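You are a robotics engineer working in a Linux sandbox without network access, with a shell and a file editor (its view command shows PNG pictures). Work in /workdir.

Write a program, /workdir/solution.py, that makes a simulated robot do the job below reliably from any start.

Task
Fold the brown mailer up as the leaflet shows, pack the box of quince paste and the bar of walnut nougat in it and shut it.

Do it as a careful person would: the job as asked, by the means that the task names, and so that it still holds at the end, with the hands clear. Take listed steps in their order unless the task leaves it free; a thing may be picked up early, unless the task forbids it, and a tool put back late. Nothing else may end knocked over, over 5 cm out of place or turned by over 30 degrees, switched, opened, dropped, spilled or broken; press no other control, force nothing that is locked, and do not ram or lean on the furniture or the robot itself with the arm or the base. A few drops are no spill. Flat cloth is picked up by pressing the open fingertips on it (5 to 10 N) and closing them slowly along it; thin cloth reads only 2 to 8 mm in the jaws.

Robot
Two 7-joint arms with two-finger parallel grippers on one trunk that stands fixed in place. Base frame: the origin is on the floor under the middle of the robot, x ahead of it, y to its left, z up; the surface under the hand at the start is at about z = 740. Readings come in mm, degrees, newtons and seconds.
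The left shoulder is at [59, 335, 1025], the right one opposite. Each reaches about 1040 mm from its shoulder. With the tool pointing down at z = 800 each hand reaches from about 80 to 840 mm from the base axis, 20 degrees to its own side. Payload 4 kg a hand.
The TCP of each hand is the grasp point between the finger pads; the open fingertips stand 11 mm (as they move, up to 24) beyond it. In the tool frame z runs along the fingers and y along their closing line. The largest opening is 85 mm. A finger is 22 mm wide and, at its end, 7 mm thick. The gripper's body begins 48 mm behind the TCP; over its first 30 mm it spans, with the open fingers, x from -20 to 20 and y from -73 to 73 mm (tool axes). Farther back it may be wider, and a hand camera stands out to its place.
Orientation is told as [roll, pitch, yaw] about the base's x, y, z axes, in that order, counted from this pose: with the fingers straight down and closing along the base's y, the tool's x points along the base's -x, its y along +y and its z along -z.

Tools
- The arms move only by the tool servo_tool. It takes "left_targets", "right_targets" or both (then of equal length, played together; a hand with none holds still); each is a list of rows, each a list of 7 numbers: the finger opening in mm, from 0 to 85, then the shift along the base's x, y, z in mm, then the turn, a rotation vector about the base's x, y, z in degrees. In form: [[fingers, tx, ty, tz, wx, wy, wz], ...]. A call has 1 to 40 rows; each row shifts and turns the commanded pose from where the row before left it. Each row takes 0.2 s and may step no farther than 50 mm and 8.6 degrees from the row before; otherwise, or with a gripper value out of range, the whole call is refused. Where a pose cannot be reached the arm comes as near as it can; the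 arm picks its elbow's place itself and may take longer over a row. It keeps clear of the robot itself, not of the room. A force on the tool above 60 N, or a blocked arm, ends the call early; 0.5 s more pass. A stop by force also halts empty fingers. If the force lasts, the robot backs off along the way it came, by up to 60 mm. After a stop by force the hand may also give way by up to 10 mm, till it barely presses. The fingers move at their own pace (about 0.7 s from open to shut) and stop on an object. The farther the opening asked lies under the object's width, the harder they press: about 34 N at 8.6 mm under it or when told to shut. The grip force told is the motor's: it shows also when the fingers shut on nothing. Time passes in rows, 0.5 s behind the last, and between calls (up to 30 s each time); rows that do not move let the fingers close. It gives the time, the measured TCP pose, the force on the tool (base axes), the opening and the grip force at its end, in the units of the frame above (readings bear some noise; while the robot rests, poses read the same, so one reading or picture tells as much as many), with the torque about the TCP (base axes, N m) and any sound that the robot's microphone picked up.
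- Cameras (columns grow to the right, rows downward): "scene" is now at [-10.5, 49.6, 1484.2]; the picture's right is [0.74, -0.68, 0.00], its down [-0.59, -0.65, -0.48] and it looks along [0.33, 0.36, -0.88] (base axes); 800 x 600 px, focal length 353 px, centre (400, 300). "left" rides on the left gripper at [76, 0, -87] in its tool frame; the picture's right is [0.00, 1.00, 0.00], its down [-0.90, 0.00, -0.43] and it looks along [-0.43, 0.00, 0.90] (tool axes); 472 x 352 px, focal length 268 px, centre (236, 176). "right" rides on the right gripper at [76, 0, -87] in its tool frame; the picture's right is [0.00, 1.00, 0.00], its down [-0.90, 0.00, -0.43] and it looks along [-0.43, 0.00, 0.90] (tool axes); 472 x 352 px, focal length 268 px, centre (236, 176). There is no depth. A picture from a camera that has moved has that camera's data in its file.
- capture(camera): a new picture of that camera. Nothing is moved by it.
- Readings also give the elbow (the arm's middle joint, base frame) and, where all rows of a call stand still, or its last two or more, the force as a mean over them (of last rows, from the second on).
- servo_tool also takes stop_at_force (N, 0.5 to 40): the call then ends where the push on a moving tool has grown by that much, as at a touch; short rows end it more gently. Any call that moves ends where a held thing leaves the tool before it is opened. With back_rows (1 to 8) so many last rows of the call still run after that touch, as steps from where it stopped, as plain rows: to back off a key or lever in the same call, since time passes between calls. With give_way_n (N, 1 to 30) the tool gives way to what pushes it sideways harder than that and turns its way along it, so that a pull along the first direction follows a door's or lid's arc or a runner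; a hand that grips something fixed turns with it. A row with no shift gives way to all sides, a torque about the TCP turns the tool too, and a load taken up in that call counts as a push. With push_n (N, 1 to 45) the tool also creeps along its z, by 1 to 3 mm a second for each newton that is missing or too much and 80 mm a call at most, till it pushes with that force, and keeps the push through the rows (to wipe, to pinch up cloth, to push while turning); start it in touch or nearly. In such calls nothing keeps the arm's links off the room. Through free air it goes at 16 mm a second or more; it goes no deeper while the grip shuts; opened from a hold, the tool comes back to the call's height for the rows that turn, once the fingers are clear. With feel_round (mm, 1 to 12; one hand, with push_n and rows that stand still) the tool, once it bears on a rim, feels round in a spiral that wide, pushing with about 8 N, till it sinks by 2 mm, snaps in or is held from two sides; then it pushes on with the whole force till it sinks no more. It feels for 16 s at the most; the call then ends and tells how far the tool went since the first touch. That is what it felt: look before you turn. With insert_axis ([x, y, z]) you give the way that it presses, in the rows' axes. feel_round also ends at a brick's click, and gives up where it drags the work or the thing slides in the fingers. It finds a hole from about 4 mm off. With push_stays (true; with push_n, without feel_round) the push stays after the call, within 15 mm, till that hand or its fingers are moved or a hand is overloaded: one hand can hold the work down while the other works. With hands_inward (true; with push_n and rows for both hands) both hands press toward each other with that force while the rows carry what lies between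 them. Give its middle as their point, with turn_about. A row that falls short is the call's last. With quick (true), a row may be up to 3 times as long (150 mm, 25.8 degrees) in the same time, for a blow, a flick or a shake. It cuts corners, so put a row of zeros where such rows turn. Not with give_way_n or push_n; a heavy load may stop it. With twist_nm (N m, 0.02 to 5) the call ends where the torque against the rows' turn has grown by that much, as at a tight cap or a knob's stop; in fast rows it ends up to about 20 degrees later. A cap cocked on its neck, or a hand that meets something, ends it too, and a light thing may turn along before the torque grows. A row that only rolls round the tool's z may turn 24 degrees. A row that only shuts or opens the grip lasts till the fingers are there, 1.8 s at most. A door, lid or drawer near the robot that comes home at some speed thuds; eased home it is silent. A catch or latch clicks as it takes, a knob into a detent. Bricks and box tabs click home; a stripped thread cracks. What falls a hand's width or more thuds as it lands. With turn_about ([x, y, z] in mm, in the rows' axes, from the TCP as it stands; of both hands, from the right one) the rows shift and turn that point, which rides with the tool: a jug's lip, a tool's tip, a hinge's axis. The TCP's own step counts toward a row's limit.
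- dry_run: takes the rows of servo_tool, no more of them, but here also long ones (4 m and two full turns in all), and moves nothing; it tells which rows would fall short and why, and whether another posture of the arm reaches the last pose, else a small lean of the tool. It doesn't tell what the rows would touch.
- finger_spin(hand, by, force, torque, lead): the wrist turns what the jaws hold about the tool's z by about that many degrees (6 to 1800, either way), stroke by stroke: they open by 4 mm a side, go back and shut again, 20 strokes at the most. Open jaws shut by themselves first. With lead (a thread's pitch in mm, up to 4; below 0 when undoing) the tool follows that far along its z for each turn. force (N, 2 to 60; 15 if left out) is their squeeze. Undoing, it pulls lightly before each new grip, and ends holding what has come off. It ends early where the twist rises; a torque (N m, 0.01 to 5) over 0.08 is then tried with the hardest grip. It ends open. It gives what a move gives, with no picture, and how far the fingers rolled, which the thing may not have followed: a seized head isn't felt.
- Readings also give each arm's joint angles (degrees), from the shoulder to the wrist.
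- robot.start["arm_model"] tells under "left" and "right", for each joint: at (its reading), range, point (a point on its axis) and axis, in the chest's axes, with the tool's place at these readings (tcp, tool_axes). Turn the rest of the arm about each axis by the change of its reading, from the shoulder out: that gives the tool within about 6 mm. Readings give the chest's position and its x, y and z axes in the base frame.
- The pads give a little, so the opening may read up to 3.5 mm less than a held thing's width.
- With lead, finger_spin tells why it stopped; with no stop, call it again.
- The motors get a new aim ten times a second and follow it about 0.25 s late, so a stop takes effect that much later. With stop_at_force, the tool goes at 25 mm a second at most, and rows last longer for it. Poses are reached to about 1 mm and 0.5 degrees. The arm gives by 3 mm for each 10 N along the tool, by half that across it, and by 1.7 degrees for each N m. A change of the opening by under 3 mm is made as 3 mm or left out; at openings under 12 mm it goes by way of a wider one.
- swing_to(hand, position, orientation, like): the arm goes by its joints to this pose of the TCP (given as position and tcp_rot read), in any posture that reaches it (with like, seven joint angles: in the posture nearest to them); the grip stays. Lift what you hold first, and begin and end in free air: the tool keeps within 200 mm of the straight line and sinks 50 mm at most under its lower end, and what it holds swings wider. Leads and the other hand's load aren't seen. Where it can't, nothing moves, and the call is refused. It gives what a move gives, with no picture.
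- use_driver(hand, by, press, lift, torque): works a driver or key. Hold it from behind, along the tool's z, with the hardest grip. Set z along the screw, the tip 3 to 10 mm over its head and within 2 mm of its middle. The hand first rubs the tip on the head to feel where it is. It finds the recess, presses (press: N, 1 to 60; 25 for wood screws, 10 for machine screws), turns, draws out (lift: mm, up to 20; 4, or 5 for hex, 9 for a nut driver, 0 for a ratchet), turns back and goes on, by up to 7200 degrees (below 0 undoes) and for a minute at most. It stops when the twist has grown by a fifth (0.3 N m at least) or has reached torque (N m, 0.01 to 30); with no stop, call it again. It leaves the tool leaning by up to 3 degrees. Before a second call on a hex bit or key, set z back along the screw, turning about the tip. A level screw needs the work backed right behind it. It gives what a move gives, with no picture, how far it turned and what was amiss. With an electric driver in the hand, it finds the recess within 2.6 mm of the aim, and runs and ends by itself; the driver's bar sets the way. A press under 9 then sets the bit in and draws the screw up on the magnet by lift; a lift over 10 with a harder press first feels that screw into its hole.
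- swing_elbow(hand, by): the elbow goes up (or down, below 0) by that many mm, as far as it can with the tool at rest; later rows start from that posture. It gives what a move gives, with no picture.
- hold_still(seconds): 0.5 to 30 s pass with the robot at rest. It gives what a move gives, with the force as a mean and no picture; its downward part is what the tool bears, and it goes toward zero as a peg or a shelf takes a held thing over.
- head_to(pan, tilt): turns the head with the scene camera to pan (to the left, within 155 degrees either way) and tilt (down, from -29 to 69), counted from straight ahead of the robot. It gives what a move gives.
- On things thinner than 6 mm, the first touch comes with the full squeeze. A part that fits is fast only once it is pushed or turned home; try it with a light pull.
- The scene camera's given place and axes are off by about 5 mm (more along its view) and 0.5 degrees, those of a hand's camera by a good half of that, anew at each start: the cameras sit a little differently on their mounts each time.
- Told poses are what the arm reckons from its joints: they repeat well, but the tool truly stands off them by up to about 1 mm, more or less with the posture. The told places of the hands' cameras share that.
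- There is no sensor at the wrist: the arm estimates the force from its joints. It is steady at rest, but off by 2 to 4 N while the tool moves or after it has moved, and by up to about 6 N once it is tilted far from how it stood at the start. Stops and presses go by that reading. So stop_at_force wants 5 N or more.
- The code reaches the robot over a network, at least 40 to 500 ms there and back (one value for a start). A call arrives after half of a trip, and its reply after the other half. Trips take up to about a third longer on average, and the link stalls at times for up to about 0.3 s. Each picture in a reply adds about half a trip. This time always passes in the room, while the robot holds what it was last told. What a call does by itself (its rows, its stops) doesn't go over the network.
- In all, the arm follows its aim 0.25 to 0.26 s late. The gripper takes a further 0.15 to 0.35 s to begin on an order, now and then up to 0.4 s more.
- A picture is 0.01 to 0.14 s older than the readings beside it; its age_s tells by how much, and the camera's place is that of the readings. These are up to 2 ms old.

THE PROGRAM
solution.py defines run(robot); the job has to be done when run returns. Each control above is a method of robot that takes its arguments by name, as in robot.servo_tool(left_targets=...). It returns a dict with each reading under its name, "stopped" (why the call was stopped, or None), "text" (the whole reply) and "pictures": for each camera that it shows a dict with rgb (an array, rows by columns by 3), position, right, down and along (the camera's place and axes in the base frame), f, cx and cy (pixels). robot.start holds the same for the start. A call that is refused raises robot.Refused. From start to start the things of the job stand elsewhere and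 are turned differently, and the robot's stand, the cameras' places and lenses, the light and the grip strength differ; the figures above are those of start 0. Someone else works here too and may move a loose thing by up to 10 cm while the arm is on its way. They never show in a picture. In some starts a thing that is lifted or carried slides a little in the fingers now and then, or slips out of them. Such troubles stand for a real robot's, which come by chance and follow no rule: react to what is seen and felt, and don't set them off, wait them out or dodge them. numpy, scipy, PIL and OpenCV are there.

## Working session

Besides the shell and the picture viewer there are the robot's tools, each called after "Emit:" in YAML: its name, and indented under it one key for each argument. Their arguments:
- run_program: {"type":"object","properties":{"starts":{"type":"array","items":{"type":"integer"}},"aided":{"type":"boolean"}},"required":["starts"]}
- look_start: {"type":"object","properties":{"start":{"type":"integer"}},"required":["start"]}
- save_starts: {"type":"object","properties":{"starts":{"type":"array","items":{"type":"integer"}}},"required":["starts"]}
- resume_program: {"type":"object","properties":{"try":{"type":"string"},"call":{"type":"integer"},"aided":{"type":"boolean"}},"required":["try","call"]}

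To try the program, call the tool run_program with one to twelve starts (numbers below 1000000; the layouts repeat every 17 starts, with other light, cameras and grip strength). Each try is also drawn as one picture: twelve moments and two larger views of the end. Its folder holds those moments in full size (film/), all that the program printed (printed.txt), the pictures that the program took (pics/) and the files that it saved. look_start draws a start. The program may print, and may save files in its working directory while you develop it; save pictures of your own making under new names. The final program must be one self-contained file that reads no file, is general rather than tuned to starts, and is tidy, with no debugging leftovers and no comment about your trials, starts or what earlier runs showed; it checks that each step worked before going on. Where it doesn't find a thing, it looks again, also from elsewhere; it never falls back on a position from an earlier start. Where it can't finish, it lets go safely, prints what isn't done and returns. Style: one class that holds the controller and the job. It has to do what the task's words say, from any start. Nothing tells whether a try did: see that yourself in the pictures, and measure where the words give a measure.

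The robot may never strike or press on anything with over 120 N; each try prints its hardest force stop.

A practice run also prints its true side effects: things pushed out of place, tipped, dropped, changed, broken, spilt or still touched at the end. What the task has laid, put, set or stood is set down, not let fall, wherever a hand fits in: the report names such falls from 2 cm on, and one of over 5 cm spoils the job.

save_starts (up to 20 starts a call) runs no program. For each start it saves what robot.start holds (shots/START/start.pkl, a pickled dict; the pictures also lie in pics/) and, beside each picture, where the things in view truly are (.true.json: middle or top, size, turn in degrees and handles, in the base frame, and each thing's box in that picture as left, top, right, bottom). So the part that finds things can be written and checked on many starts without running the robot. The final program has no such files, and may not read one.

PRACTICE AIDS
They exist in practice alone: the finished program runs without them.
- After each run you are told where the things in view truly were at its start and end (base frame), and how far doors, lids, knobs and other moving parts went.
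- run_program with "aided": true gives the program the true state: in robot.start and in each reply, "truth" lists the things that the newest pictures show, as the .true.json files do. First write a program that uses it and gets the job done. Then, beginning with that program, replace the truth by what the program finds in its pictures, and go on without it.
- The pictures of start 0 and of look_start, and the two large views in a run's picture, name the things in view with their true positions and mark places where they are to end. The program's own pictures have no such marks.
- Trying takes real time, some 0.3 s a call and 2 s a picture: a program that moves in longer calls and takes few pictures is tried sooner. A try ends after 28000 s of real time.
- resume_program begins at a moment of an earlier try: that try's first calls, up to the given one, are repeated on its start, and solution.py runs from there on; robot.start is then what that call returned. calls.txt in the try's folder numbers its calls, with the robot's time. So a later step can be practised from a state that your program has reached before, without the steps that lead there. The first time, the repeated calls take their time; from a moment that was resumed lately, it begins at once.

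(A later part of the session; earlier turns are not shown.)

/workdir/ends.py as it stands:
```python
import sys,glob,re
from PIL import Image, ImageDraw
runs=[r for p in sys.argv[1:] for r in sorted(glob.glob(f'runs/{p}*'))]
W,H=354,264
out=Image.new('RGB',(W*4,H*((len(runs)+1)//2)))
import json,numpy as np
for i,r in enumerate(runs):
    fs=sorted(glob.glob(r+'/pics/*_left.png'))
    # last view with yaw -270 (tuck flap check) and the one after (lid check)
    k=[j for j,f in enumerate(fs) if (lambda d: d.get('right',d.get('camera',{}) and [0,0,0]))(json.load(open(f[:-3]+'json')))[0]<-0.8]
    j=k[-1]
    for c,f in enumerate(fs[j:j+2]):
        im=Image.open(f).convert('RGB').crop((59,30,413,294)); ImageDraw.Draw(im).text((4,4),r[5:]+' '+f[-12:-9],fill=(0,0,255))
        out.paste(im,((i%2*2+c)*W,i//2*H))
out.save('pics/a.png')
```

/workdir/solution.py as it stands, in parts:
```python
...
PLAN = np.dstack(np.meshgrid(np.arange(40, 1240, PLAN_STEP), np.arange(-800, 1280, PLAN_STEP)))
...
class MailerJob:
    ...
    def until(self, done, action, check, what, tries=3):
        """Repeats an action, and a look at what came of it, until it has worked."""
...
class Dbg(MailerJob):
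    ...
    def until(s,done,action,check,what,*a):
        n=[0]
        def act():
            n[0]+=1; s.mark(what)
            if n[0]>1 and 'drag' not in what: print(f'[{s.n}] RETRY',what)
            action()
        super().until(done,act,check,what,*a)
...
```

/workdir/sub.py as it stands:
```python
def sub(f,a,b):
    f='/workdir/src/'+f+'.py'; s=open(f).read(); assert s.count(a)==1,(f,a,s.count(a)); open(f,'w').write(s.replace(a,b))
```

```bash
cd /workdir && cat src/p5.py src/p6.py src/dbg.py; cat ex/all.py; ls runs | tail -20
```

```text
    # ------------------------------------------------------------------ packing

    def in_mailer_frame(self, points):
        return (points - on_table(self.place, (0, 0, 0))) @ turn(0, 0, self.place[2])

    def is_packed(self, name):
        """Whether a sweet lies in the box, clear of where the flaps of the lid will go."""
        x, y, _ = self.in_mailer_frame(block(name, self.things[name])).T
        return x.min() > -49 and x.max() < 60 and abs(y).max() < 80

    def take(self, name):
        """Hovers over a sweet until it is seen to lie still, and grips it."""
        width, opening, yaw, shift = GRASP[name]

        def grasp(grip):
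            x, y, heading = self.things[name]
            return self.at((0, 0, 9.5), yaw, gap=width, offset=(shift, 0), grip=grip,
                           place=(x, y, wrap(heading, 180)))

        for clear in (CLEAR, 0, 0, 0):
            hover = raised(grasp(85), 95)
            self.travel(LEFT, hover, clear)
            place = self.find_thing(self.view(LEFT), name)
            if place is None:
                raise RuntimeError('it is no longer there')
            self.things[name] = place
            if np.linalg.norm((grasp(85) - hover)[:2]) < 12:
                break
        self.note(name, None)
        self.move(LEFT, raised(grasp(opening), 70))
        self.move(LEFT, grasp(opening), mm=5, stop_at_force=8)
        if self.aim[LEFT][2] > TABLE + 14:
            raise RuntimeError('a finger landed on something')
        for squeeze in np.arange(0.9, 6, 0.3):  # a firm grip would dent it
            self.set_jaws(LEFT, width, width - squeeze)
            self.note('squeeze', (squeeze, self.gap(LEFT), self.reading['left_gripper_force']))
            if self.reading['left_gripper_force'] > 1.4:
                break
            self.set_jaws(LEFT, width, width + 5)
        else:
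            raise RuntimeError('it is not between the jaws')
        self.carrying = True
        self.carry(name, raised(self.aim[LEFT], 30))

    def carry(self, name, *poses):
        """Moves with a sweet, and keeps track of where it would lie if it slipped out."""
        try:
            self.move(LEFT, *poses, mm=20, degrees=6)
        finally:
            self.things[name][:2] = self.aim[LEFT][:2]
        if self.reading['left_gripper_force'] < 0.5:
            raise RuntimeError('it is no longer in the jaws')

    def set_down(self):
        """Lowers what the left hand carries until it bears on something, and lets go."""
        self.move(LEFT, raised(self.aim[LEFT], TABLE + 2 - self.aim[LEFT][2]), mm=2,
                  stop_at_force=6)
        self.carrying = False
        self.set_jaws(LEFT, self.aim[LEFT][GAP], min(self.aim[LEFT][GAP] + 9, 85))
        self.move(LEFT, raised(self.aim[LEFT], 90), mm=15)

    def put_in(self, name):
        (width, _, _, shift), ((x, y), yaw, lean) = GRASP[name], BERTH[name]

        def held(*point, lean=(0, 0)):
            return self.at(point, yaw, lean, width, (shift, 0), self.aim[LEFT][GRIP])

        self.take(name)
        if self.in_mailer_frame(self.aim[LEFT][:3])[1] < -150:
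            self.carry(name, held(-20, -175, 40), held(-20, -170, 92))
        else:
            self.carry(name, raised(self.aim[LEFT], 55))
        self.carry(name, held(-10, y, 92, lean=np.minimum(lean, 0)),
                   held(x, y, 85, lean=np.minimum(lean, 0)), held(x, y, 35, lean=lean))
        self.set_down()

    def check_sweets(self):
        """Looks into the box, and seeks elsewhere what is not seen there."""
        view = self.check_mailer(OPEN_LID, point=(0, 0))
        for name in (QUINCE, NOUGAT):
            place = self.find_thing(view, name)
            if place is not None:
                self.things[name] = place
            if place is None or not self.is_packed(name):
                self.locate(name)
            self.note(name, None)

    def pack(self):
        x, y, _ = self.things[TRAY]
        if np.linalg.norm((x + 60, y) - self.shoulder(LEFT)[:2]) > 640:
            side = np.clip(y, self.place[1] - 260, self.place[1] - 190)
            self.slide_tray(vec(440, side, 0), by_its_end=True)
        for name in (QUINCE, NOUGAT):
            self.locate(name)
        for name in (QUINCE, NOUGAT) * 4:  # by turns, as one may lie in the way of the other
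            with suppress(RuntimeError):
                self.until(lambda: self.is_packed(name), lambda: self.put_in(name),
                           self.check_sweets, f'pack the {name}', 1)
        for name in (QUINCE, NOUGAT):
            if not self.is_packed(name):
                raise RuntimeError(f'could not pack the {name}')

    # ------------------------------------------------------------------ shutting

    def roll_wing(self, hand):
        """Takes a wing of the lid in the jaws and rolls it inward."""
        side = SIGN[hand]

        def holding(angle, gap=CARD, grip=0, lid=0, lean=20):
            out = vec(-unit(angle)[1], side * unit(angle)[0])
            x, z = on_lid(lid, 65)
            return self.at((*((x, side * 82) + 33 * out), z), YAW_ACROSS[hand] + side * angle,
                           lean * out, gap, grip=grip)

        astride = holding(0, 70, 70, self.bends['lid'] + 3)
        self.travel(hand, raised(astride, 115), 0)
        self.move(hand, astride, mm=25)
        self.move(hand, holding(0, 8, 8), holding(0), holding(0), mm=4, jaw=10)
        if self.gap(hand) < 1.2:
            raise RuntimeError('the wing is not in the jaws')
        self.move(hand, *map(holding, range(15, 91, 15)), holding(117), holding(132, lean=16),
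                  mm=8, degrees=6)
        self.move(hand, *map(holding, (110, 90, 72)), mm=12)
        released = holding(72, 40, 40, -7)
        self.move(hand, released, released, raised(released, 120), mm=25)
        self.bends[f'{hand} lid wing'] = 66

    def pinch_wing(self, hand):
        """Pinches a half-folded wing flat against the lid, so that it springs back to square."""
        side = SIGN[hand]

        def around(angle, behind, out=0, higher=0, grip=None, lid=-10):
            across, depth = chain((34, 1.5), (angle, -90))
            gap = depth + 1.5 + behind
            x, z = on_lid(lid, 66, 90, depth)
            return self.tilted((x, side * (82 + across + out), z + higher), YAW_ACROSS[hand], -10,
                               side * 70, gap, (0, side * gap / 2), grip)

        lid = min(self.bends['lid'] + 7, -10)
        self.travel(hand, around(66, 12, 70, 70, lid=lid), 0)
        self.move(hand, around(66, 12, 20, lid=lid))
        self.move(hand, around(66, 12, lid=lid), around(85, 12), around(102, 10), around(120, 6),
                  around(140, 2), around(155, 0), mm=4, jaw=4)
        self.move(hand, *[around(172, 0, grip=0)] * 3, mm=4, jaw=4)
        if 1.8 * CARD < self.gap(hand) < 4 * CARD:
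            self.bends[f'{hand} lid wing'] = 93
        self.move(hand, around(150, 4), around(120, 10), around(95, 12), around(80, 12),
                  mm=8, jaw=6)
        self.move(hand, around(80, 12, 70, 50), mm=15)

    def fold_wing(self, hand):
        self.travel(LEFT, self.at((-20, 200, CLEAR), -270))
        self.hold_wall(OTHER[hand], -36, 12)
        if self.bends[f'{hand} lid wing'] < 40:
            self.roll_wing(hand)
        self.pinch_wing(hand)
        self.let_go(OTHER[hand], 26)

    def check_wing(self, hand):
        self.park_right()
        self.check_mailer({f'{hand} lid wing': (0, 100), **OPEN_LID}, (20, 0),
                          -90 if hand == LEFT else -270, 290)

    def hold_rim(self, hand):
        """Holds the box down from the side, by the top of a wall, clear of the lid's way."""
        def on_rim(z, out=0):
            return self.at((-5, SIGN[hand] * (89.5 + out), z), YAW_ACROSS[hand],
                           (0, SIGN[hand] * 84), 44, (-11, 0))

        self.travel(hand, on_rim(130, 70), 0)
        self.move(hand, on_rim(80, 10), on_rim(76), mm=25)
        self.move(hand, on_rim(54), mm=3)
        if self.measured(hand)[2] < TABLE + 61:
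            raise RuntimeError(f'the fingers missed the {hand} wall')

    def leave_rim(self, hand):
        self.move(hand, raised(self.aim[hand], 30), mm=10)
        self.move(hand, raised(self.aim[hand], 60) + np.eye(10)[1] * SIGN[hand] * 70)

    def crease_tuck_flap(self):
        """Bends the tuck flap in the jaws. A lid that stands half shut is bent back by it."""
        def holding(lid, flap, gap=CARD, grip=0, down=24, aside=0):
            x, z = on_lid(lid, LID_LENGTH, flap, down)
            return self.tilted((x, -15 - aside, z), -90, np.clip(lid + flap, 0, 92), -35, gap,
                               grip=grip)

        now = self.bends['lid'], self.bends['tuck flap']
        bent, sprung_back = (-14 - max(0, now[0] + 10) / 2, 104), (-7, 52)
        self.hold_rim(LEFT)
        self.travel(RIGHT, holding(*now, 55, 55, 84, 100), 0)
        self.move(RIGHT, holding(*now, 55, 55, 74, 40), holding(*now, 55, 55), mm=25)
        self.move(RIGHT, holding(*now, 8, 8), *[holding(*now)] * 3, mm=5, jaw=10)
        if self.gap(RIGHT) < 1.2:
            raise RuntimeError('the flap is not in the jaws')
        way = *np.linspace(now, bent, 11), *np.linspace(bent, sprung_back, 5)
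        self.move(RIGHT, *[holding(*angles) for angles in way], mm=12, degrees=6)
        self.move(RIGHT, *[holding(*sprung_back, 30, 30)] * 2,
                  holding(*sprung_back, 30, 30, 90, 50), mm=12)
        self.bends['lid'], self.bends['tuck flap'] = sprung_back
        self.leave_rim(LEFT)

    def check_tuck_flap(self):
        self.park_right()
        self.check_mailer({'tuck flap': (-10, 70), 'lid': (-30, 60)}, (60, 0), -270, 300)

    def fold_tuck_flap(self):
        self.until(lambda: self.bends['tuck flap'] > 35 and self.bends['lid'] < 8,
                   self.crease_tuck_flap, self.check_tuck_flap, 'fold the tuck flap')

    def ease_lid(self, poses):
        """Takes the left hand through the poses, as long as the lid gives way to it."""
        for q in poses:
            if not self.move(LEFT, q, mm=5, jaw=4, degrees=4, stop_at_force=15):
                raise RuntimeError('a flap caught on a wall')

    def tuck_in(self):
        """A finger on the tuck flap lowers the lid and steers the flap behind the front wall."""
        def on_flap(lid, flap, tilt, gap, out=0, higher=0):
            x, z = on_lid(lid, LID_LENGTH, flap, 34, 1.5 + out)
            finger = 7 if lid + flap - tilt < 90 else 0
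            return self.tilted((x, 0, z + higher), -270, tilt, 15, gap, (0, gap / 2 + finger))

        self.travel(LEFT, on_flap(self.bends['lid'], 45, 0, 60, 10, 60))
        self.move(LEFT, on_flap(self.bends['lid'], 45, 0, 60, 10), mm=25)
        self.ease_lid([on_flap(*stage) for stage in (
            (-5, 54, 0, 60), (15, 63, 0, 60), (28, 73, 0, 60), (38, 85, 5, 60), (46, 102, 10, 55),
            (50, 118, 15, 50), (58, 119, 18, 48), (64, 115, 20, 48), (70, 108, 22, 48))])

    def check_lid(self):
        self.park_right()
        self.check_mailer({'lid': (-20, 95), 'tuck flap': (30, 95)}, (0, 0), -270, 280)

    def close_lid(self):
        def on_top(x, z, tilt):
            return self.tilted((x, 0, z), -270, tilt, 15, 60, (0, -30))

        if self.bends['lid'] < 65:
            if self.bends['lid'] > 8:
                self.fold_tuck_flap()
            for hand in (LEFT, RIGHT):
                self.until(lambda: self.bends[f'{hand} lid wing'] > 84,
                           lambda: self.fold_wing(hand), lambda: self.check_wing(hand),
                           f'fold the {hand} wing')
            self.fold_tuck_flap()
            self.hold_rim(RIGHT)
            self.tuck_in()
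        else:
            self.hold_rim(RIGHT)
            self.travel(LEFT, on_top(-8, 120, 22))
        self.ease_lid([on_top(-8, 93, 22), on_top(-12, 84, 18), on_top(-12, 74, 12)])
        self.move(LEFT, on_top(-12, 63, 10), mm=3, stop_at_force=15)
        self.bends.update({'lid': 90, 'tuck flap': 90})
        self.rise(LEFT, 170)
        self.leave_rim(RIGHT)

    def shut(self):
        self.until(lambda: self.bends['lid'] > 84, self.close_lid, self.check_lid, 'shut the lid')

    # ------------------------------------------------------------------ the whole job

    def push_box_to(self, y):
        """Pushes the shut box to the left, with both fingers flat on its right wall."""
        def beside(shift):
            return self.at((0, shift - 104, 25), -270, gap=85)

        way = y - self.place[1]
        self.travel(LEFT, raised(beside(-20), 90), 170)
        if not self.move(LEFT, beside(-20), mm=5, stop_at_force=8):
            raise RuntimeError('a finger landed on something')
        self.move(LEFT, beside(0), mm=5)
        self.move(LEFT, beside(way), mm=15)
        self.move(LEFT, beside(way - 20), raised(beside(way - 20), 90))
        self.place[:2] += way * unit(self.place[2] + 90)

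    def tidy_up(self):
        """Puts the tray back where it stood, with the box out of its way."""
        if self.tray_home is not None:
            clear = block(TRAY, self.tray_home)[:, 1].max() + 160
            self.until(lambda: self.place[1] > clear - 15, lambda: self.push_box_to(clear),
                       self.check_lid, 'push the box aside')
            self.slide_tray(self.tray_home)

    def work(self):
        stages = [('make room for the blank', self.make_room),
                  ('fold up the walls', self.fold_walls),
                  ('pack the sweets', self.pack),
                  ('shut the mailer', self.shut),
                  ('put the tray back', self.tidy_up)]
        try:
            while stages:
                stages[0][1]()
                del stages[0]
            print('The mailer is folded up, packed and shut.')
        except (RuntimeError, self.robot.Refused) as failure:
            print(f'Giving up: {failure}. Not done: {", ".join(what for what, _ in stages)}.')
        with suppress(RuntimeError, self.robot.Refused):
            self.withdraw()


def run(robot):
    MailerJob(robot).work()


# ---- practice only
import pickle, time, sys, copy, zlib, base64
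STATE=None; QUIET=False
SHORT={'back wall':'B','front wall':'F','right back ear':'rbe','left back ear':'lbe','right front ear':'rfe','left front ear':'lfe','right outer wall':'rO','left outer wall':'lO','right wall top':'rT','left wall top':'lT','right inner wall':'rI','left inner wall':'lI','lid':'L','right lid wing':'rW','left lid wing':'lW','tuck flap':'T'}
def ff(v,d=0): return '('+','.join(f'{x:.{d}f}' for x in v)+')'
class Dbg(MailerJob):
    def __init__(s,robot):
        s.T={}; s.n=0; s.state={}; s.out=open('moves.txt','w',1); s.log=[]; s.seen=[]; s.absorb(robot.start); super().__init__(robot)
    def absorb(s,r):
        s.seen=[t['name'] for t in r.get('truth') or []]
        for t in r.get('truth') or []: s.T[t['name']]=t
    def call(s,control,**kw):
        r=super().call(control,**kw); s.n+=1; s.absorb(r)
        if control=='capture':
            s.log.append(dict(n=s.n,cam=kw['camera'],pic=r['pictures'][kw['camera']],T=dict(s.T),seen=s.seen,place=s.place.copy(),bends=dict(s.bends),err=s.camera_error.copy()))
        return r
    def move(s,hand,*a,**k):
        ok=None
        try:
            ok=super().move(hand,*a,**k); return ok
        finally:
            f=sys._getframe(1)
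            while f.f_code.co_name in('move','press','rise','travel','set_jaws','push','carry'): f=f.f_back
            t=s.reading['text']; rr=''.join(l[:160] for l in t.split('\n') if 'reach' in l); x=('' if ok and not rr else ' !!'+str(s.reading['stopped'])[:90]+rr)+''.join(' '+l[:60] for l in t.split('\n') if l.startswith('heard'))
            s.show(f'{f.f_code.co_name}:{f.f_lineno}',hand,x,quiet=not rr and (ok or 'stop_at_force' in k))
    def swing(s,hand,*a):
        n=s.n; super().swing(hand,*a); s.show('swing' if s.n>n else 'SWING REFUSED',hand,ff(s.reading[hand+'_joint angles']),quiet=s.n>n)
    def note(s,tag,v):
        if tag=='check': s.show(tag,'',' SEEN '+' '.join(f'{SHORT[k]}{s.bends[k]:.0f}' for k in v[0])+f' q{v[1]:.2f}',short=v[0],quiet=QUIET and v[1]>0.24)
        elif tag in (QUINCE,NOUGAT) and v is None:
            if tag in s.T:
                t=s.true(tag); d=s.things[tag]-t; d[2]=wrap(d[2],180); x=f"[{s.n}] {tag[7:]} err{ff(d,1)} at{ff(s.in_mailer_frame(vec(*s.T[tag]['centre'])))} tilt{s.T[tag].get('tilt')}"; abs(d).max()>4 and print(x); s.out.write(x+'\n')
        elif v is None or np.ndim(v): s.show(tag,'','' if v is None else ff(v,1),quiet=tag in('edge','blank','squeeze'))
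    def mark(s,what):
        s.state[s.n]={k:copy.deepcopy(v) for k,v in vars(s).items() if k not in('robot','log','state','out')}; s.state[s.n]['reading']={k:v for k,v in s.reading.items() if k!='pictures'}; x=f'[{s.n}] ---- {what}'; s.out.write(x+'\n')
    def until(s,done,action,check,what,*a):
        n=[0]
        def act():
            n[0]+=1; s.mark(what)
            if n[0]>1 and 'drag' not in what: print(f'[{s.n}] RETRY',what)
            action()
        super().until(done,act,check,what,*a)
    def latch_side_wall(s,h): s.mark('latch '+h); super().latch_side_wall(h)
    def true(s,name='brown mailer'):
        m=s.T[name]; return vec(*m['centre'][:2],wrap(m['yaw']+90*(name=='brown mailer')))
    def show(s,tag,h='',extra='',quiet=False,short=None):
        t=f'[{s.n}] {tag}'
        for h in ([h] if h in SIGN else SIGN if h else []):
            M=turn(0,0,s.place[2]).T
            t+=f" {h[0]}{ff(M@(s.measured(h)[:3]-on_table(s.place,(0,0,0))),1)} F{ff(M@s.force(h))} g{s.gap(h)}/{s.reading[h+'_gripper_force']:.1f}"
        if 'brown mailer' in s.T:
            t+=f" | d{ff(s.true()-s.place,1 if 'check' in tag or 'calib' in tag else 0)} "+' '.join(f"{v}{s.T['brown mailer '+k]['now']:.0f}" for k,v in SHORT.items() if 'brown mailer '+k in s.seen and (k in short if short is not None else abs(s.T['brown mailer '+k]['now'])>2.4 and abs(s.T['brown mailer '+k]['now']-s.bends[k])>2.4))
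        t+=extra; s.out.write(t+'\n')
        if not quiet: print(t)
def run(robot):
    c=Dbg(robot)
    if STATE:
        vars(c).update(pickle.loads(zlib.decompress(base64.b64decode(STATE)))); c.absorb(robot.start)
    try: job(c); c.mark('end')
    except RuntimeError as e: c.mark('gave up'); print('GAVE UP',e)
    finally: pickle.dump(c.log,open('log.pkl','wb')); pickle.dump(c.state,open('state.pkl','wb'))
def job(c):
    c.work()
QUIET=True
108_start244
112_start238
112_start240
112_start241
112_start242
112_start250
112_start323
112_start328
112_start331
112_start345
112_start347
112_start348
112_start349
113_start238
114_start238
114_start241
114_start323
114_start328
114_start331
114_start348
```

```bash
cd /workdir && export OMP_NUM_THREADS=1 OPENBLAS_NUM_THREADS=1; for d in runs/114*; do echo $d; grep ' check ' $d/moves.txt | sed 's/check | //' | cut -c1-90 | tr '\n' ';' | cut -c1-1500; echo; done; python ends.py 114
```

```text
runs/114_start238
[77] d(-0.1,0.2,0.0) F80 rfe-21 lfe-21 SEEN F78 lfe-21 rfe-22 q0.35;[112] d(0.6,0.4,-0.7) B67 L-18 SEEN B68 L-20 q0.39;[133] d(1.0,-0.4,-0.1) lbe79 lfe83 SEEN lbe80 lfe94 q0.32;[154] d(-0.8,-0.1,-0.2) rbe78 rfe80 SEEN rbe75 rfe78 q0.30;[210] d(1.8,1.6,-0.4) L-23 SEEN L-24 q0.39;[269] d(0.4,1.5,-0.3) L-23 SEEN L-27 q0.49;[302] d(0.4,1.5,-0.4) L-23 SEEN L-27 q0.43;[320] d(-0.1,2.3,0.3) L-24 SEEN L-27 q0.43;[353] d(2.5,-1.0,-0.0) L-15 lW93 SEEN lW94 L-15 q0.36;[384] d(0.4,1.5,0.2) L-14 rW94 SEEN rW93 L-13 q0.44;[399] d(-0.3,1.5,0.2) L-10 T50 SEEN T51 L-10 q0.45;[425] d(-0.3,1.3,0.3) L92 T88 SEEN L89 T75 q0.59;[432] d(-0.4,2.5,0.2) L91 T88 SEEN L88 T76 q0.57;

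runs/114_start241
[100] d(-0.5,0.3,0.2) F79 rfe-19 lfe-19 SEEN F80 lfe-18 rfe-17 q0.40;[146] d(-0.8,0.5,0.1) B67 L-17 SEEN B68 L-20 q0.44;[167] d(0.1,-0.7,0.5) lbe78 lfe82 SEEN lbe79 lfe78 q0.41;[188] d(0.5,-1.7,-0.0) rbe78 rfe80 SEEN rbe77 rfe77 q0.43;[245] d(1.3,0.4,-0.7) L-22 SEEN L-22 q0.38;[301] d(-0.0,-0.3,-0.4) L-23 SEEN L-25 q0.50;[336] d(-0.0,-0.1,-0.5) L-23 SEEN L-25 q0.44;[354] d(-0.3,0.6,-0.2) L-23 SEEN L-24 q0.43;[386] d(0.6,-1.5,0.4) L-16 lW93 SEEN lW94 L-15 q0.42;[416] d(0.1,0.0,0.2) L-15 rW93 SEEN rW92 L-13 q0.36;[431] d(-2.2,0.2,-0.1) L-9 T50 SEEN T52 L-8 q0.41;[457] d(0.6,0.2,0.1) L91 T88 SEEN L90 T90 q0.51;[464] d(0.9,1.4,0.0) L90 T90 SEEN L90 T90 q0.59;

runs/114_start323
[78] d(-0.0,0.1,0.0) F80 rfe-22 lfe-22 SEEN F80 lfe-21 rfe-20 q0.39;[114] d(0.6,-0.4,-0.4) B68 L-16 SEEN B68 L-18 q0.44;[135] d(0.1,1.0,-0.4) lbe79 lfe83 SEEN lbe76 lfe80 q0.41;[156] d(-0.7,0.2,-0.3) rbe77 rfe81 SEEN rbe76 rfe78 q0.38;[225] d(-1.3,0.3,-0.4) L-21 SEEN L-26 q0.38;[281] d(-0.6,2.0,0.0) L-22 SEEN L-23 q0.47;[316] d(0.1,2.0,0.0) L-22 SEEN L-23 q0.45;[334] d(-0.9,1.2,-0.1) L-22 SEEN L-24 q0.44;[366] d(1.4,-0.7,0.4) L-15 lW94 SEEN lW93 L-15 q0.40;[396] d(0.1,2.1,-0.3) L-14 rW94 SEEN rW92 L-13 q0.43;[411] d(-1.2,1.8,-0.2) L-9 T50 SEEN T48 L-8 q0.45;[437] d(0.3,1.6,-0.3) L91 T88 SEEN L90 T76 q0.54;[444] d(-0.1,2.1,-0.4) L90 T89 SEEN L88 T78 q0.59;

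runs/114_start328
[60] d(-0.7,0.7,-0.1) F80 rfe-20 lfe-20 SEEN F79 lfe-18 rfe-20 q0.33;[96] d(0.3,-0.3,0.3) B68 L-15 SEEN B68 L-17 q0.36;[117] d(-0.3,-0.7,0.7) lbe79 lfe83 SEEN lbe79 lfe82 q0.32;[138] d(-0.8,0.6,0.0) rbe77 rfe81 SEEN rbe77 rfe80 q0.31;[194] d(0.8,0.9,0.3) L-20 SEEN L-21 q0.37;[250] d(0.1,1.1,-0.3) L-21 SEEN L-24 q0.40;[285] d(0.1,1.1,0.1) L-21 SEEN L-24 q0.34;[301] d(-0.2,1.3,0.2) L-21 SEEN L-25 q0.34;[333] d(1.1,-1.6,0.0) L-15 lW94 SEEN lW94 L-14 q0.40;[363] d(0.3,1.2,0.4) L-14 rW94 SEEN rW92 L-14 q0.37;[378] d(0.3,1.2,0.7) L-10 T50 SEEN T51 L-10 q0.45;[404] d(0.3,1.9,-0.1) L92 T88 SEEN L90 T90 q0.53;

runs/114_start331
[78] d(-1.1,0.1,0.1) F79 rfe-21 lfe-21 SEEN F80 lfe-19 rfe-19 q0.39;[114] d(-0.9,0.5,-0.6) B67 L-17 SEEN B67 L-20 q0.42;[135] d(-1.2,0.4,-0.7) lbe76 lfe81 SEEN lbe74 lfe78 q0.41;[156] d(-1.1,1.0,0.1) rbe79 rfe80 SEEN rbe78 rfe77 q0.37;[213] d(-0.1,1.2,-0.3) L-22 SEEN L-21 q0.36;[270] d(-1.5,1.3,-0.8) L-22 SEEN L-24 q0.37;[305] d(-1.3,2.6,-1.3) L-22 SEEN L-23 q0.41;[323] d(-1.8,2.3,-1.2) L-23 SEEN L-24 q0.40;[356] d(0.9,-0.9,0.1) L-16 lW93 SEEN lW94 L-16 q0.36;[386] d(-0.3,2.5,-0.1) L-14 rW94 SEEN rW92 L-12 q0.38;[401] d(-2.8,2.3,0.0) L-9 T50 SEEN T49 L-8 q0.42;[427] d(-0.3,2.3,-0.4) L92 T88 SEEN L90 T74 q0.55;[434] d(-0.6,2.3,-0.8) L90 T90 SEEN L90 T73 q0.51;

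runs/114_start348
[83] d(0.1,-0.8,-0.1) F81 rfe-27 lfe-27 SEEN F81 lfe-26 rfe-28 q0.37;[119] d(0.7,-1.0,-0.5) B68 L-15 SEEN B69 L-19 q0.39;[140] d(0.8,-1.3,0.4) lbe78 lfe83 SEEN lbe76 lfe86 q0.35;[161] d(0.7,-0.6,0.1) rbe81 rfe82 SEEN rbe78 rfe78 q0.31;[219] d(0.9,1.2,0.1) L-19 SEEN L-21 q0.35;[275] d(0.4,0.8,-0.1) L-21 SEEN L-23 q0.49;[308] d(-0.6,1.5,-0.1) L-21 SEEN L-23 q0.43;[324] d(-0.3,2.2,0.3) L-21 SEEN L-25 q0.40;[357] d(1.0,-2.2,-0.3) L-15 lW94 SEEN lW92 L-15 q0.36;[387] d(0.6,2.1,0.1) L-15 rW94 SEEN rW92 L-14 q0.37;[402] d(-1.4,2.8,0.6) L-9 T50 SEEN T48 L-8 q0.45;[429] d(0.8,1.6,0.0) L92 T88 SEEN L90 T75 q0.58;[436] d(0.8,1.7,0.3) L89 T90 SEEN L86 T78 q0.52;
```

View /workdir/pics/a.png

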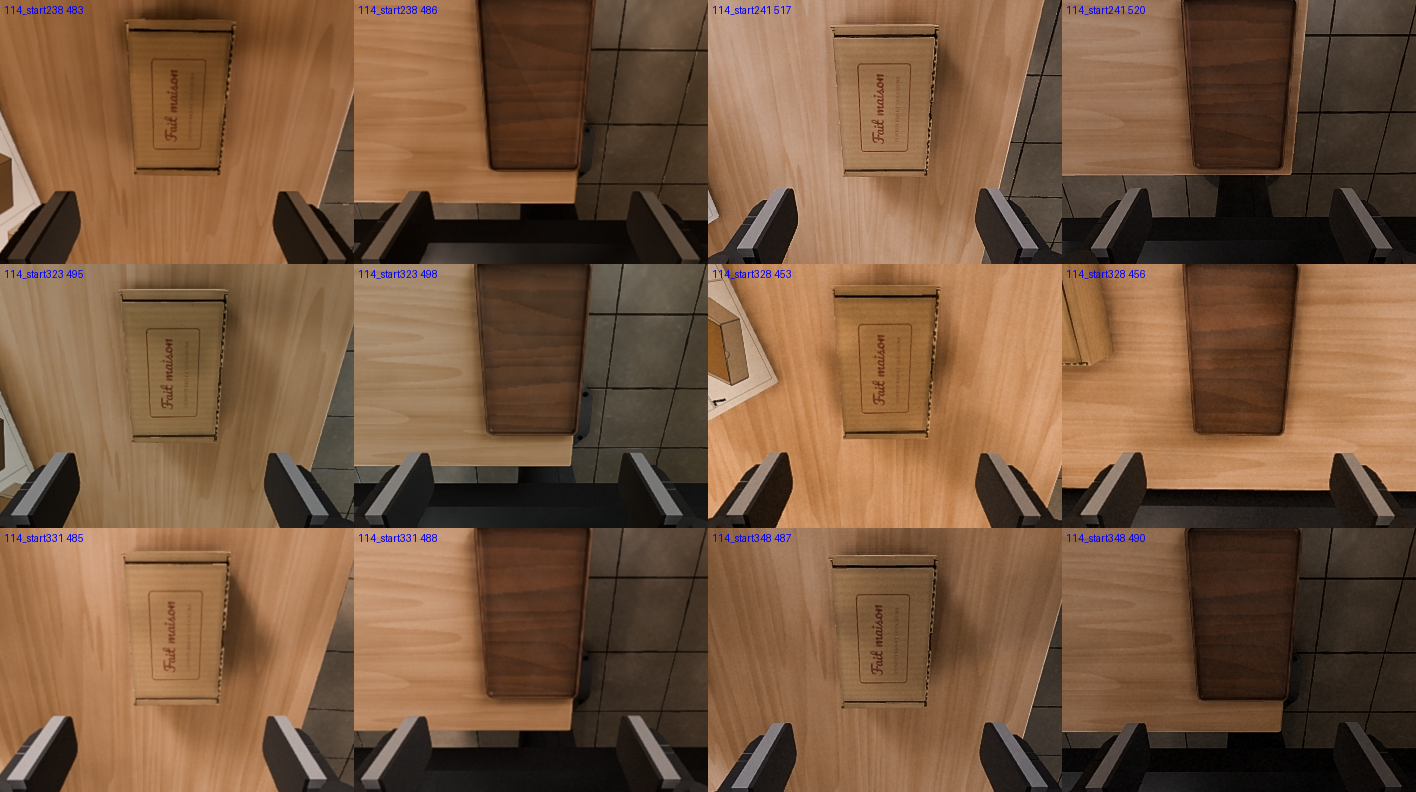

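```bash
cd /workdir && cp -r src src_114 && python - <<'P'
from sub import sub
sub('p5',"""        self.until(lambda: self.bends['lid'] > 84, self.close_lid, self.check_lid, 'shut the lid')
""","""        self.until(lambda: self.bends['lid'] > 84 and self.bends['tuck flap'] > 60,
                   self.close_lid, self.check_lid, 'shut the lid')
""")
sub('p0',"""        self.tray_home = None
        self.front_edge, self.right_edge = PLAN[0, 0]
""","""        self.tray_home = self.blank_spot = self.box_spot = None
        self.front_edge, self.right_edge = PLAN[0, 0]
        self.on_top = self.blocked = None  # on the plan: the table, and what stands on it
""")
P
./mkfinal; grep -n "note" solution.py; python -m pyflakes solution.py 2>&1 | head
```

```text
1574 solution.py
python3.13: No module named pyflakes
Traceback (most recent call last):
  File "<stdin>", line 6, in <module>
  File "/workdir/sub.py", line 2, in sub
    f='/workdir/src/'+f+'.py'; s=open(f).read(); assert s.count(a)==1,(f,a,s.count(a)); open(f,'w').write(s.replace(a,b))
                                                        ^^^^^^^^^^^^^
AssertionError: ('/workdir/src/p0.py', '        self.tray_home = None\n        self.front_edge, self.right_edge = PLAN[0, 0]\n', 0)
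```

```bash
cd /workdir && python - <<'P'
from sub import sub
sub('p1',"""        self.tray_home = None
        self.front_edge, self.right_edge = PLAN[0, 0]
""","""        self.tray_home = self.blank_spot = self.box_spot = None
        self.front_edge, self.right_edge = PLAN[0, 0]
        self.on_top = self.blocked = None  # on the plan: the table, and what stands on it
""")
P
./mkfinal; grep -n "note" solution.py; python - <<'P'
import ast,re,collections
s=open('/workdir/solution.py').read()
t=ast.parse(s)
names=collections.Counter(re.findall(r'[A-Za-z_][A-Za-z_0-9]*',s))
for n in ast.walk(t):
    if isinstance(n,ast.FunctionDef):
        if names[n.name]<2: print('unused fn',n.name)
        st={x.id for x in ast.walk(n) if isinstance(x,ast.Name) and isinstance(x.ctx,ast.Store)}|{a.arg for a in n.args.args}
        ld={x.id for x in ast.walk(n) if isinstance(x,ast.Name) and isinstance(x.ctx,ast.Load)}
        u=st-ld-{'_','self'}
        if u: print(n.name,u)
for n in t.body:
    if isinstance(n,ast.Assign):
        for x in ast.walk(n):
            if isinstance(x,ast.Name) and isinstance(x.ctx,ast.Store) and names[x.id]<2: print('unused',x.id)
P
```

```text
1575 solution.py
unused fn run
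unused fn __init__
```

Emit:
run_program:
  starts: [408,409,410,411,412,413,414,415,416,417,418,419]
  aided: false

```text
start 408: the program ran to its end; ended at 1390 s after 445 calls; force stops 0; side effects: none; picture: runs/115_start408/film.png
truly, at the start (base frame, mm): brown mailer middle [446.0, 616.0, 741.0], turned -103.0 degrees; box of quince paste middle [531.0, 228.0, 753.0], turned 169.0 degrees; brown mailer inside top [450.0, 616.0, 743.0], turned -103.0 degrees; bar of walnut nougat middle [407.0, 239.0, 753.0], turned 180.0 degrees; brown mailer right front ear middle [335.0, 524.0, 741.0], turned to -0.0 degrees (shut 90.0, open 0.0); brown mailer right wall top middle [409.0, 459.0, 741.0], turned to 0.0 degrees (shut 90.0, open 0.0); brown mailer right outer wall middle [418.0, 494.0, 741.0], turned to -0.0 degrees (shut 90.0, open 0.0); brown mailer right inner wall middle [401.0, 424.0, 741.0], turned to 0.0 degrees (shut 90.0, open 0.0); brown mailer right back ear middle [505.0, 485.0, 741.0], turned to 0.0 degrees (shut 90.0, open 0.0); brown mailer front wall middle [360.0, 637.0, 741.0], turned to 0.0 degrees (shut 90.0, open 0.0); walnut sweets tray middle [463.0, 234.0, 746.0], turned 85.0 degrees; brown mailer back wall middle [533.0, 596.0, 741.0], turned to -0.0 degrees (shut 90.0, open 0.0); brown mailer right lid wing middle [594.0, 473.0, 741.0], turned to 0.0 degrees (shut 90.0, open 0.0); brown mailer left front ear middle [387.0, 748.0, 741.0], turned to -0.0 degrees (shut 90.0, open 0.0); brown mailer lid middle [618.0, 576.0, 741.0], turned to -0.0 degrees (shut 90.0, open 0.0); brown mailer left outer wall middle [475.0, 739.0, 741.0], turned to -0.0 degrees (shut 90.0, open 0.0)
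truly, at the end (base frame, mm): brown mailer right wall top middle [504.0, 385.0, 807.0], turned to 88.1 degrees (shut 90.0, open 0.0); walnut sweets tray middle [458.0, 232.0, 746.0], turned 85.0 degrees; brown mailer right outer wall middle [504.0, 382.0, 774.0], turned to 89.6 degrees (shut 90.0, open 0.0); brown mailer right lid wing middle [506.0, 394.0, 781.0], turned to 90.6 degrees (shut 90.0, open 0.0); brown mailer lid middle [505.0, 475.0, 805.0], turned to 90.8 degrees (shut 90.0, open 0.0); brown mailer tuck flap middle [450.0, 475.0, 774.0], turned to 88.8 degrees (shut 90.0, open 0.0); brown mailer front wall middle [447.0, 475.0, 774.0], turned to 89.5 degrees (shut 90.0, open 0.0); brown mailer back wall middle [560.0, 476.0, 774.0], turned to 90.8 degrees (shut 90.0, open 0.0); brown mailer left wall top middle [503.0, 566.0, 806.0], turned to 91.5 degrees (shut 90.0, open 0.0); brown mailer left inner wall middle [503.0, 562.0, 774.0], turned to 87.8 degrees (shut 90.0, open 0.0); brown mailer left outer wall middle [503.0, 569.0, 774.0], turned to 89.6 degrees (shut 90.0, open 0.0)
truly, parts that move: brown mailer right front ear turns from 90 (shut) to 0 (open) degrees: -0 at the start, -37.6 to 159.8 on the way, 89.5 at the end; brown mailer right wall top turns from 90 (shut) to 0 (open) degrees: 0 at the start, 0 to 92.6 on the way, 88.1 at the end; brown mailer right outer wall turns from 90 (shut) to 0 (open) degrees: -0 at the start, -0 to 97.9 on the way, 89.6 at the end; brown mailer right inner wall turns from 90 (shut) to 0 (open) degrees: 0 at the start, 0 to 123.7 on the way, 91.3 at the end; brown mailer right back ear turns from 90 (shut) to 0 (open) degrees: 0 at the start, -16.6 to 150.8 on the way, 89.5 at the end; brown mailer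 front wall turns from 90 (shut) to 0 (open) degrees: 0 at the start, 0 to 150.3 on the way, 89.5 at the end; brown mailer back wall turns from 90 (shut) to 0 (open) degrees: -0 at the start, -0 to 143.2 on the way, 90.8 at the end; brown mailer right lid wing turns from 90 (shut) to 0 (open) degrees: 0 at the start, -3.2 to 172 on the way, 90.6 at the end
The mailer is folded up, packed and shut.

start 409: the program ran to its end; ended at 1237 s after 445 calls; force stops 0; side effects: none; picture: runs/115_start409/film.png
truly, at the start (base frame, mm): brown mailer middle [425.0, 613.0, 741.0], turned -60.0 degrees; box of quince paste middle [432.0, 239.0, 753.0], turned -55.0 degrees; brown mailer inside top [428.0, 615.0, 743.0], turned -60.0 degrees; bar of walnut nougat middle [512.0, 144.0, 753.0], turned -44.0 degrees; walnut sweets tray middle [476.0, 187.0, 746.0], turned -139.0 degrees; brown mailer right outer wall middle [487.0, 503.0, 741.0], turned to -0.0 degrees (shut 90.0, open 0.0); brown mailer right wall top middle [505.0, 472.0, 741.0], turned to 0.0 degrees (shut 90.0, open 0.0); brown mailer right front ear middle [406.0, 469.0, 741.0], turned to -0.0 degrees (shut 90.0, open 0.0); brown mailer right back ear middle [558.0, 556.0, 741.0], turned to 0.0 degrees (shut 90.0, open 0.0); brown mailer front wall middle [348.0, 569.0, 741.0], turned to 0.0 degrees (shut 90.0, open 0.0); brown mailer right inner wall middle [523.0, 442.0, 741.0], turned to 0.0 degrees (shut 90.0, open 0.0); brown mailer back wall middle [502.0, 657.0, 741.0], turned to -0.0 degrees (shut 90.0, open 0.0); brown mailer right lid wing middle [631.0, 608.0, 741.0], turned to 0.0 degrees (shut 90.0, open 0.0); brown mailer lid middle [578.0, 700.0, 741.0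], turned to -0.0 degrees (shut 90.0, open 0.0); brown mailer left outer wall middle [362.0, 722.0, 741.0], turned to -0.0 degrees (shut 90.0, open 0.0); brown mailer left back ear middle [444.0, 756.0, 741.0], turned to 0.0 degrees (shut 90.0, open 0.0)
truly, at the end (base frame, mm): walnut sweets tray middle [477.0, 193.0, 746.0], turned -140.0 degrees; brown mailer right wall top middle [496.0, 404.0, 807.0], turned to 88.5 degrees (shut 90.0, open 0.0); brown mailer right outer wall middle [496.0, 401.0, 774.0], turned to 89.6 degrees (shut 90.0, open 0.0); brown mailer right lid wing middle [496.0, 412.0, 782.0], turned to 89.3 degrees (shut 90.0, open 0.0); brown mailer lid middle [493.0, 494.0, 806.0], turned to 89.4 degrees (shut 90.0, open 0.0); brown mailer front wall middle [435.0, 492.0, 774.0], turned to 89.4 degrees (shut 90.0, open 0.0); brown mailer back wall middle [548.0, 496.0, 774.0], turned to 90.9 degrees (shut 90.0, open 0.0); brown mailer left wall top middle [489.0, 584.0, 806.0], turned to 90.5 degrees (shut 90.0, open 0.0)
truly, parts that move: brown mailer right outer wall turns from 90 (shut) to 0 (open) degrees: -0 at the start, -0 to 98.6 on the way, 89.6 at the end; brown mailer right wall top turns from 90 (shut) to 0 (open) degrees: 0 at the start, 0 to 93.7 on the way, 88.5 at the end; brown mailer right front ear turns from 90 (shut) to 0 (open) degrees: -0 at the start, -36.4 to 157.3 on the way, 89.5 at the end; brown mailer right back ear turns from 90 (shut) to 0 (open) degrees: 0 at the start, -17.4 to 150.5 on the way, 89.5 at the end; brown mailer front wall turns from 90 (shut) to 0 (open) degrees: 0 at the start, 0 to 150 on the way, 89.4 at the end; brown mailer right inner wall turns from 90 (shut) to 0 (open) degrees: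 0 at the start, 0 to 122.8 on the way, 90.8 at the end; brown mailer back wall turns from 90 (shut) to 0 (open) degrees: -0 at the start, -0 to 143.6 on the way, 90.9 at the end; brown mailer right lid wing turns from 90 (shut) to 0 (open) degrees: 0 at the start, -2.8 to 172 on the way, 89.3 at the end
The mailer is folded up, packed and shut.

start 410: the program ran to its end; ended at 1484 s after 460 calls; force stops 0; side effects: none; picture: runs/115_start410/film.png
truly, at the start (base frame, mm): brown mailer middle [419.0, 646.0, 741.0], turned -129.0 degrees; box of quince paste middle [476.0, 291.0, 753.0], turned -85.0 degrees; brown mailer inside top [422.0, 644.0, 743.0], turned -129.0 degrees; bar of walnut nougat middle [499.0, 169.0, 753.0], turned -74.0 degrees; brown mailer lid middle [556.0, 534.0, 741.0], turned to -0.0 degrees (shut 90.0, open 0.0); brown mailer back wall middle [488.0, 590.0, 741.0], turned to -0.0 degrees (shut 90.0, open 0.0); brown mailer right lid wing middle [489.0, 452.0, 741.0], turned to 0.0 degrees (shut 90.0, open 0.0); brown mailer right back ear middle [414.0, 502.0, 741.0], turned to 0.0 degrees (shut 90.0, open 0.0); brown mailer tuck flap middle [621.0, 481.0, 741.0], turned to -0.0 degrees (shut 90.0, open 0.0); brown mailer left lid wing middle [623.0, 616.0, 741.0], turned to 0.0 degrees (shut 90.0, open 0.0); brown mailer left back ear middle [560.0, 680.0, 741.0], turned to 0.0 degrees (shut 90.0, open 0.0); brown mailer right outer wall middle [339.0, 549.0, 741.0], turned to -0.0 degrees (shut 90.0, open 0.0); brown mailer left outer wall middle [499.0, 744.0, 741.0], turned to -0.0 degrees (shut 90.0, open 0.0); brown mailer right wall top middle [317.0, 521.0, 741.0], turned to 0.0 degrees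 (shut 90.0, open 0.0); walnut sweets tray middle [489.0, 224.0, 746.0], turned -169.0 degrees; brown mailer left wall top middle [522.0, 771.0, 741.0], turned to 0.0 degrees (shut 90.0, open 0.0)
truly, at the end (base frame, mm): walnut sweets tray middle [490.0, 220.0, 746.0], turned -169.0 degrees; brown mailer right wall top middle [501.0, 425.0, 807.0], turned to 85.7 degrees (shut 90.0, open 0.0); brown mailer right outer wall middle [501.0, 421.0, 774.0], turned to 89.6 degrees (shut 90.0, open 0.0); brown mailer right lid wing middle [501.0, 433.0, 783.0], turned to 90.0 degrees (shut 90.0, open 0.0); brown mailer lid middle [501.0, 515.0, 807.0], turned to 88.4 degrees (shut 90.0, open 0.0); brown mailer tuck flap middle [446.0, 515.0, 779.0], turned to 91.2 degrees (shut 90.0, open 0.0); brown mailer back wall middle [556.0, 515.0, 774.0], turned to 90.8 degrees (shut 90.0, open 0.0); brown mailer front wall middle [443.0, 515.0, 774.0], turned to 89.4 degrees (shut 90.0, open 0.0); brown mailer left wall top middle [500.0, 605.0, 806.0], turned to 90.9 degrees (shut 90.0, open 0.0)
truly, parts that move: brown mailer lid turns from 90 (shut) to 0 (open) degrees: -0 at the start, -52.4 to 91.5 on the way, 88.4 at the end; brown mailer back wall turns from 90 (shut) to 0 (open) degrees: -0 at the start, -0 to 142.3 on the way, 90.8 at the end; brown mailer right lid wing turns from 90 (shut) to 0 (open) degrees: 0 at the start, -4.6 to 172 on the way, 90 at the end; brown mailer right back ear turns from 90 (shut) to 0 (open) degrees: 0 at the start, -14.5 to 152.4 on the way, 89.5 at the end; brown mailer tuck flap turns from 90 (shut) to 0 (open) degrees: -0 at the start, -4.2 to 118.9 on the way, 91.2 at the end; brown mailer left lid wing turns from 90 (shut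) to 0 (open) degrees: 0 at the start, -6 to 172 on the way, 94 at the end; brown mailer left back ear turns from 90 (shut) to 0 (open) degrees: 0 at the start, -14.5 to 171.3 on the way, 89.9 at the end; brown mailer right outer wall turns from 90 (shut) to 0 (open) degrees: -0 at the start, -0 to 96.9 on the way, 89.6 at the end
The mailer is folded up, packed and shut.

start 411: the program ran to its end; ended at 1440 s after 487 calls; force stops 0; side effects: none; picture: runs/115_start411/film.png
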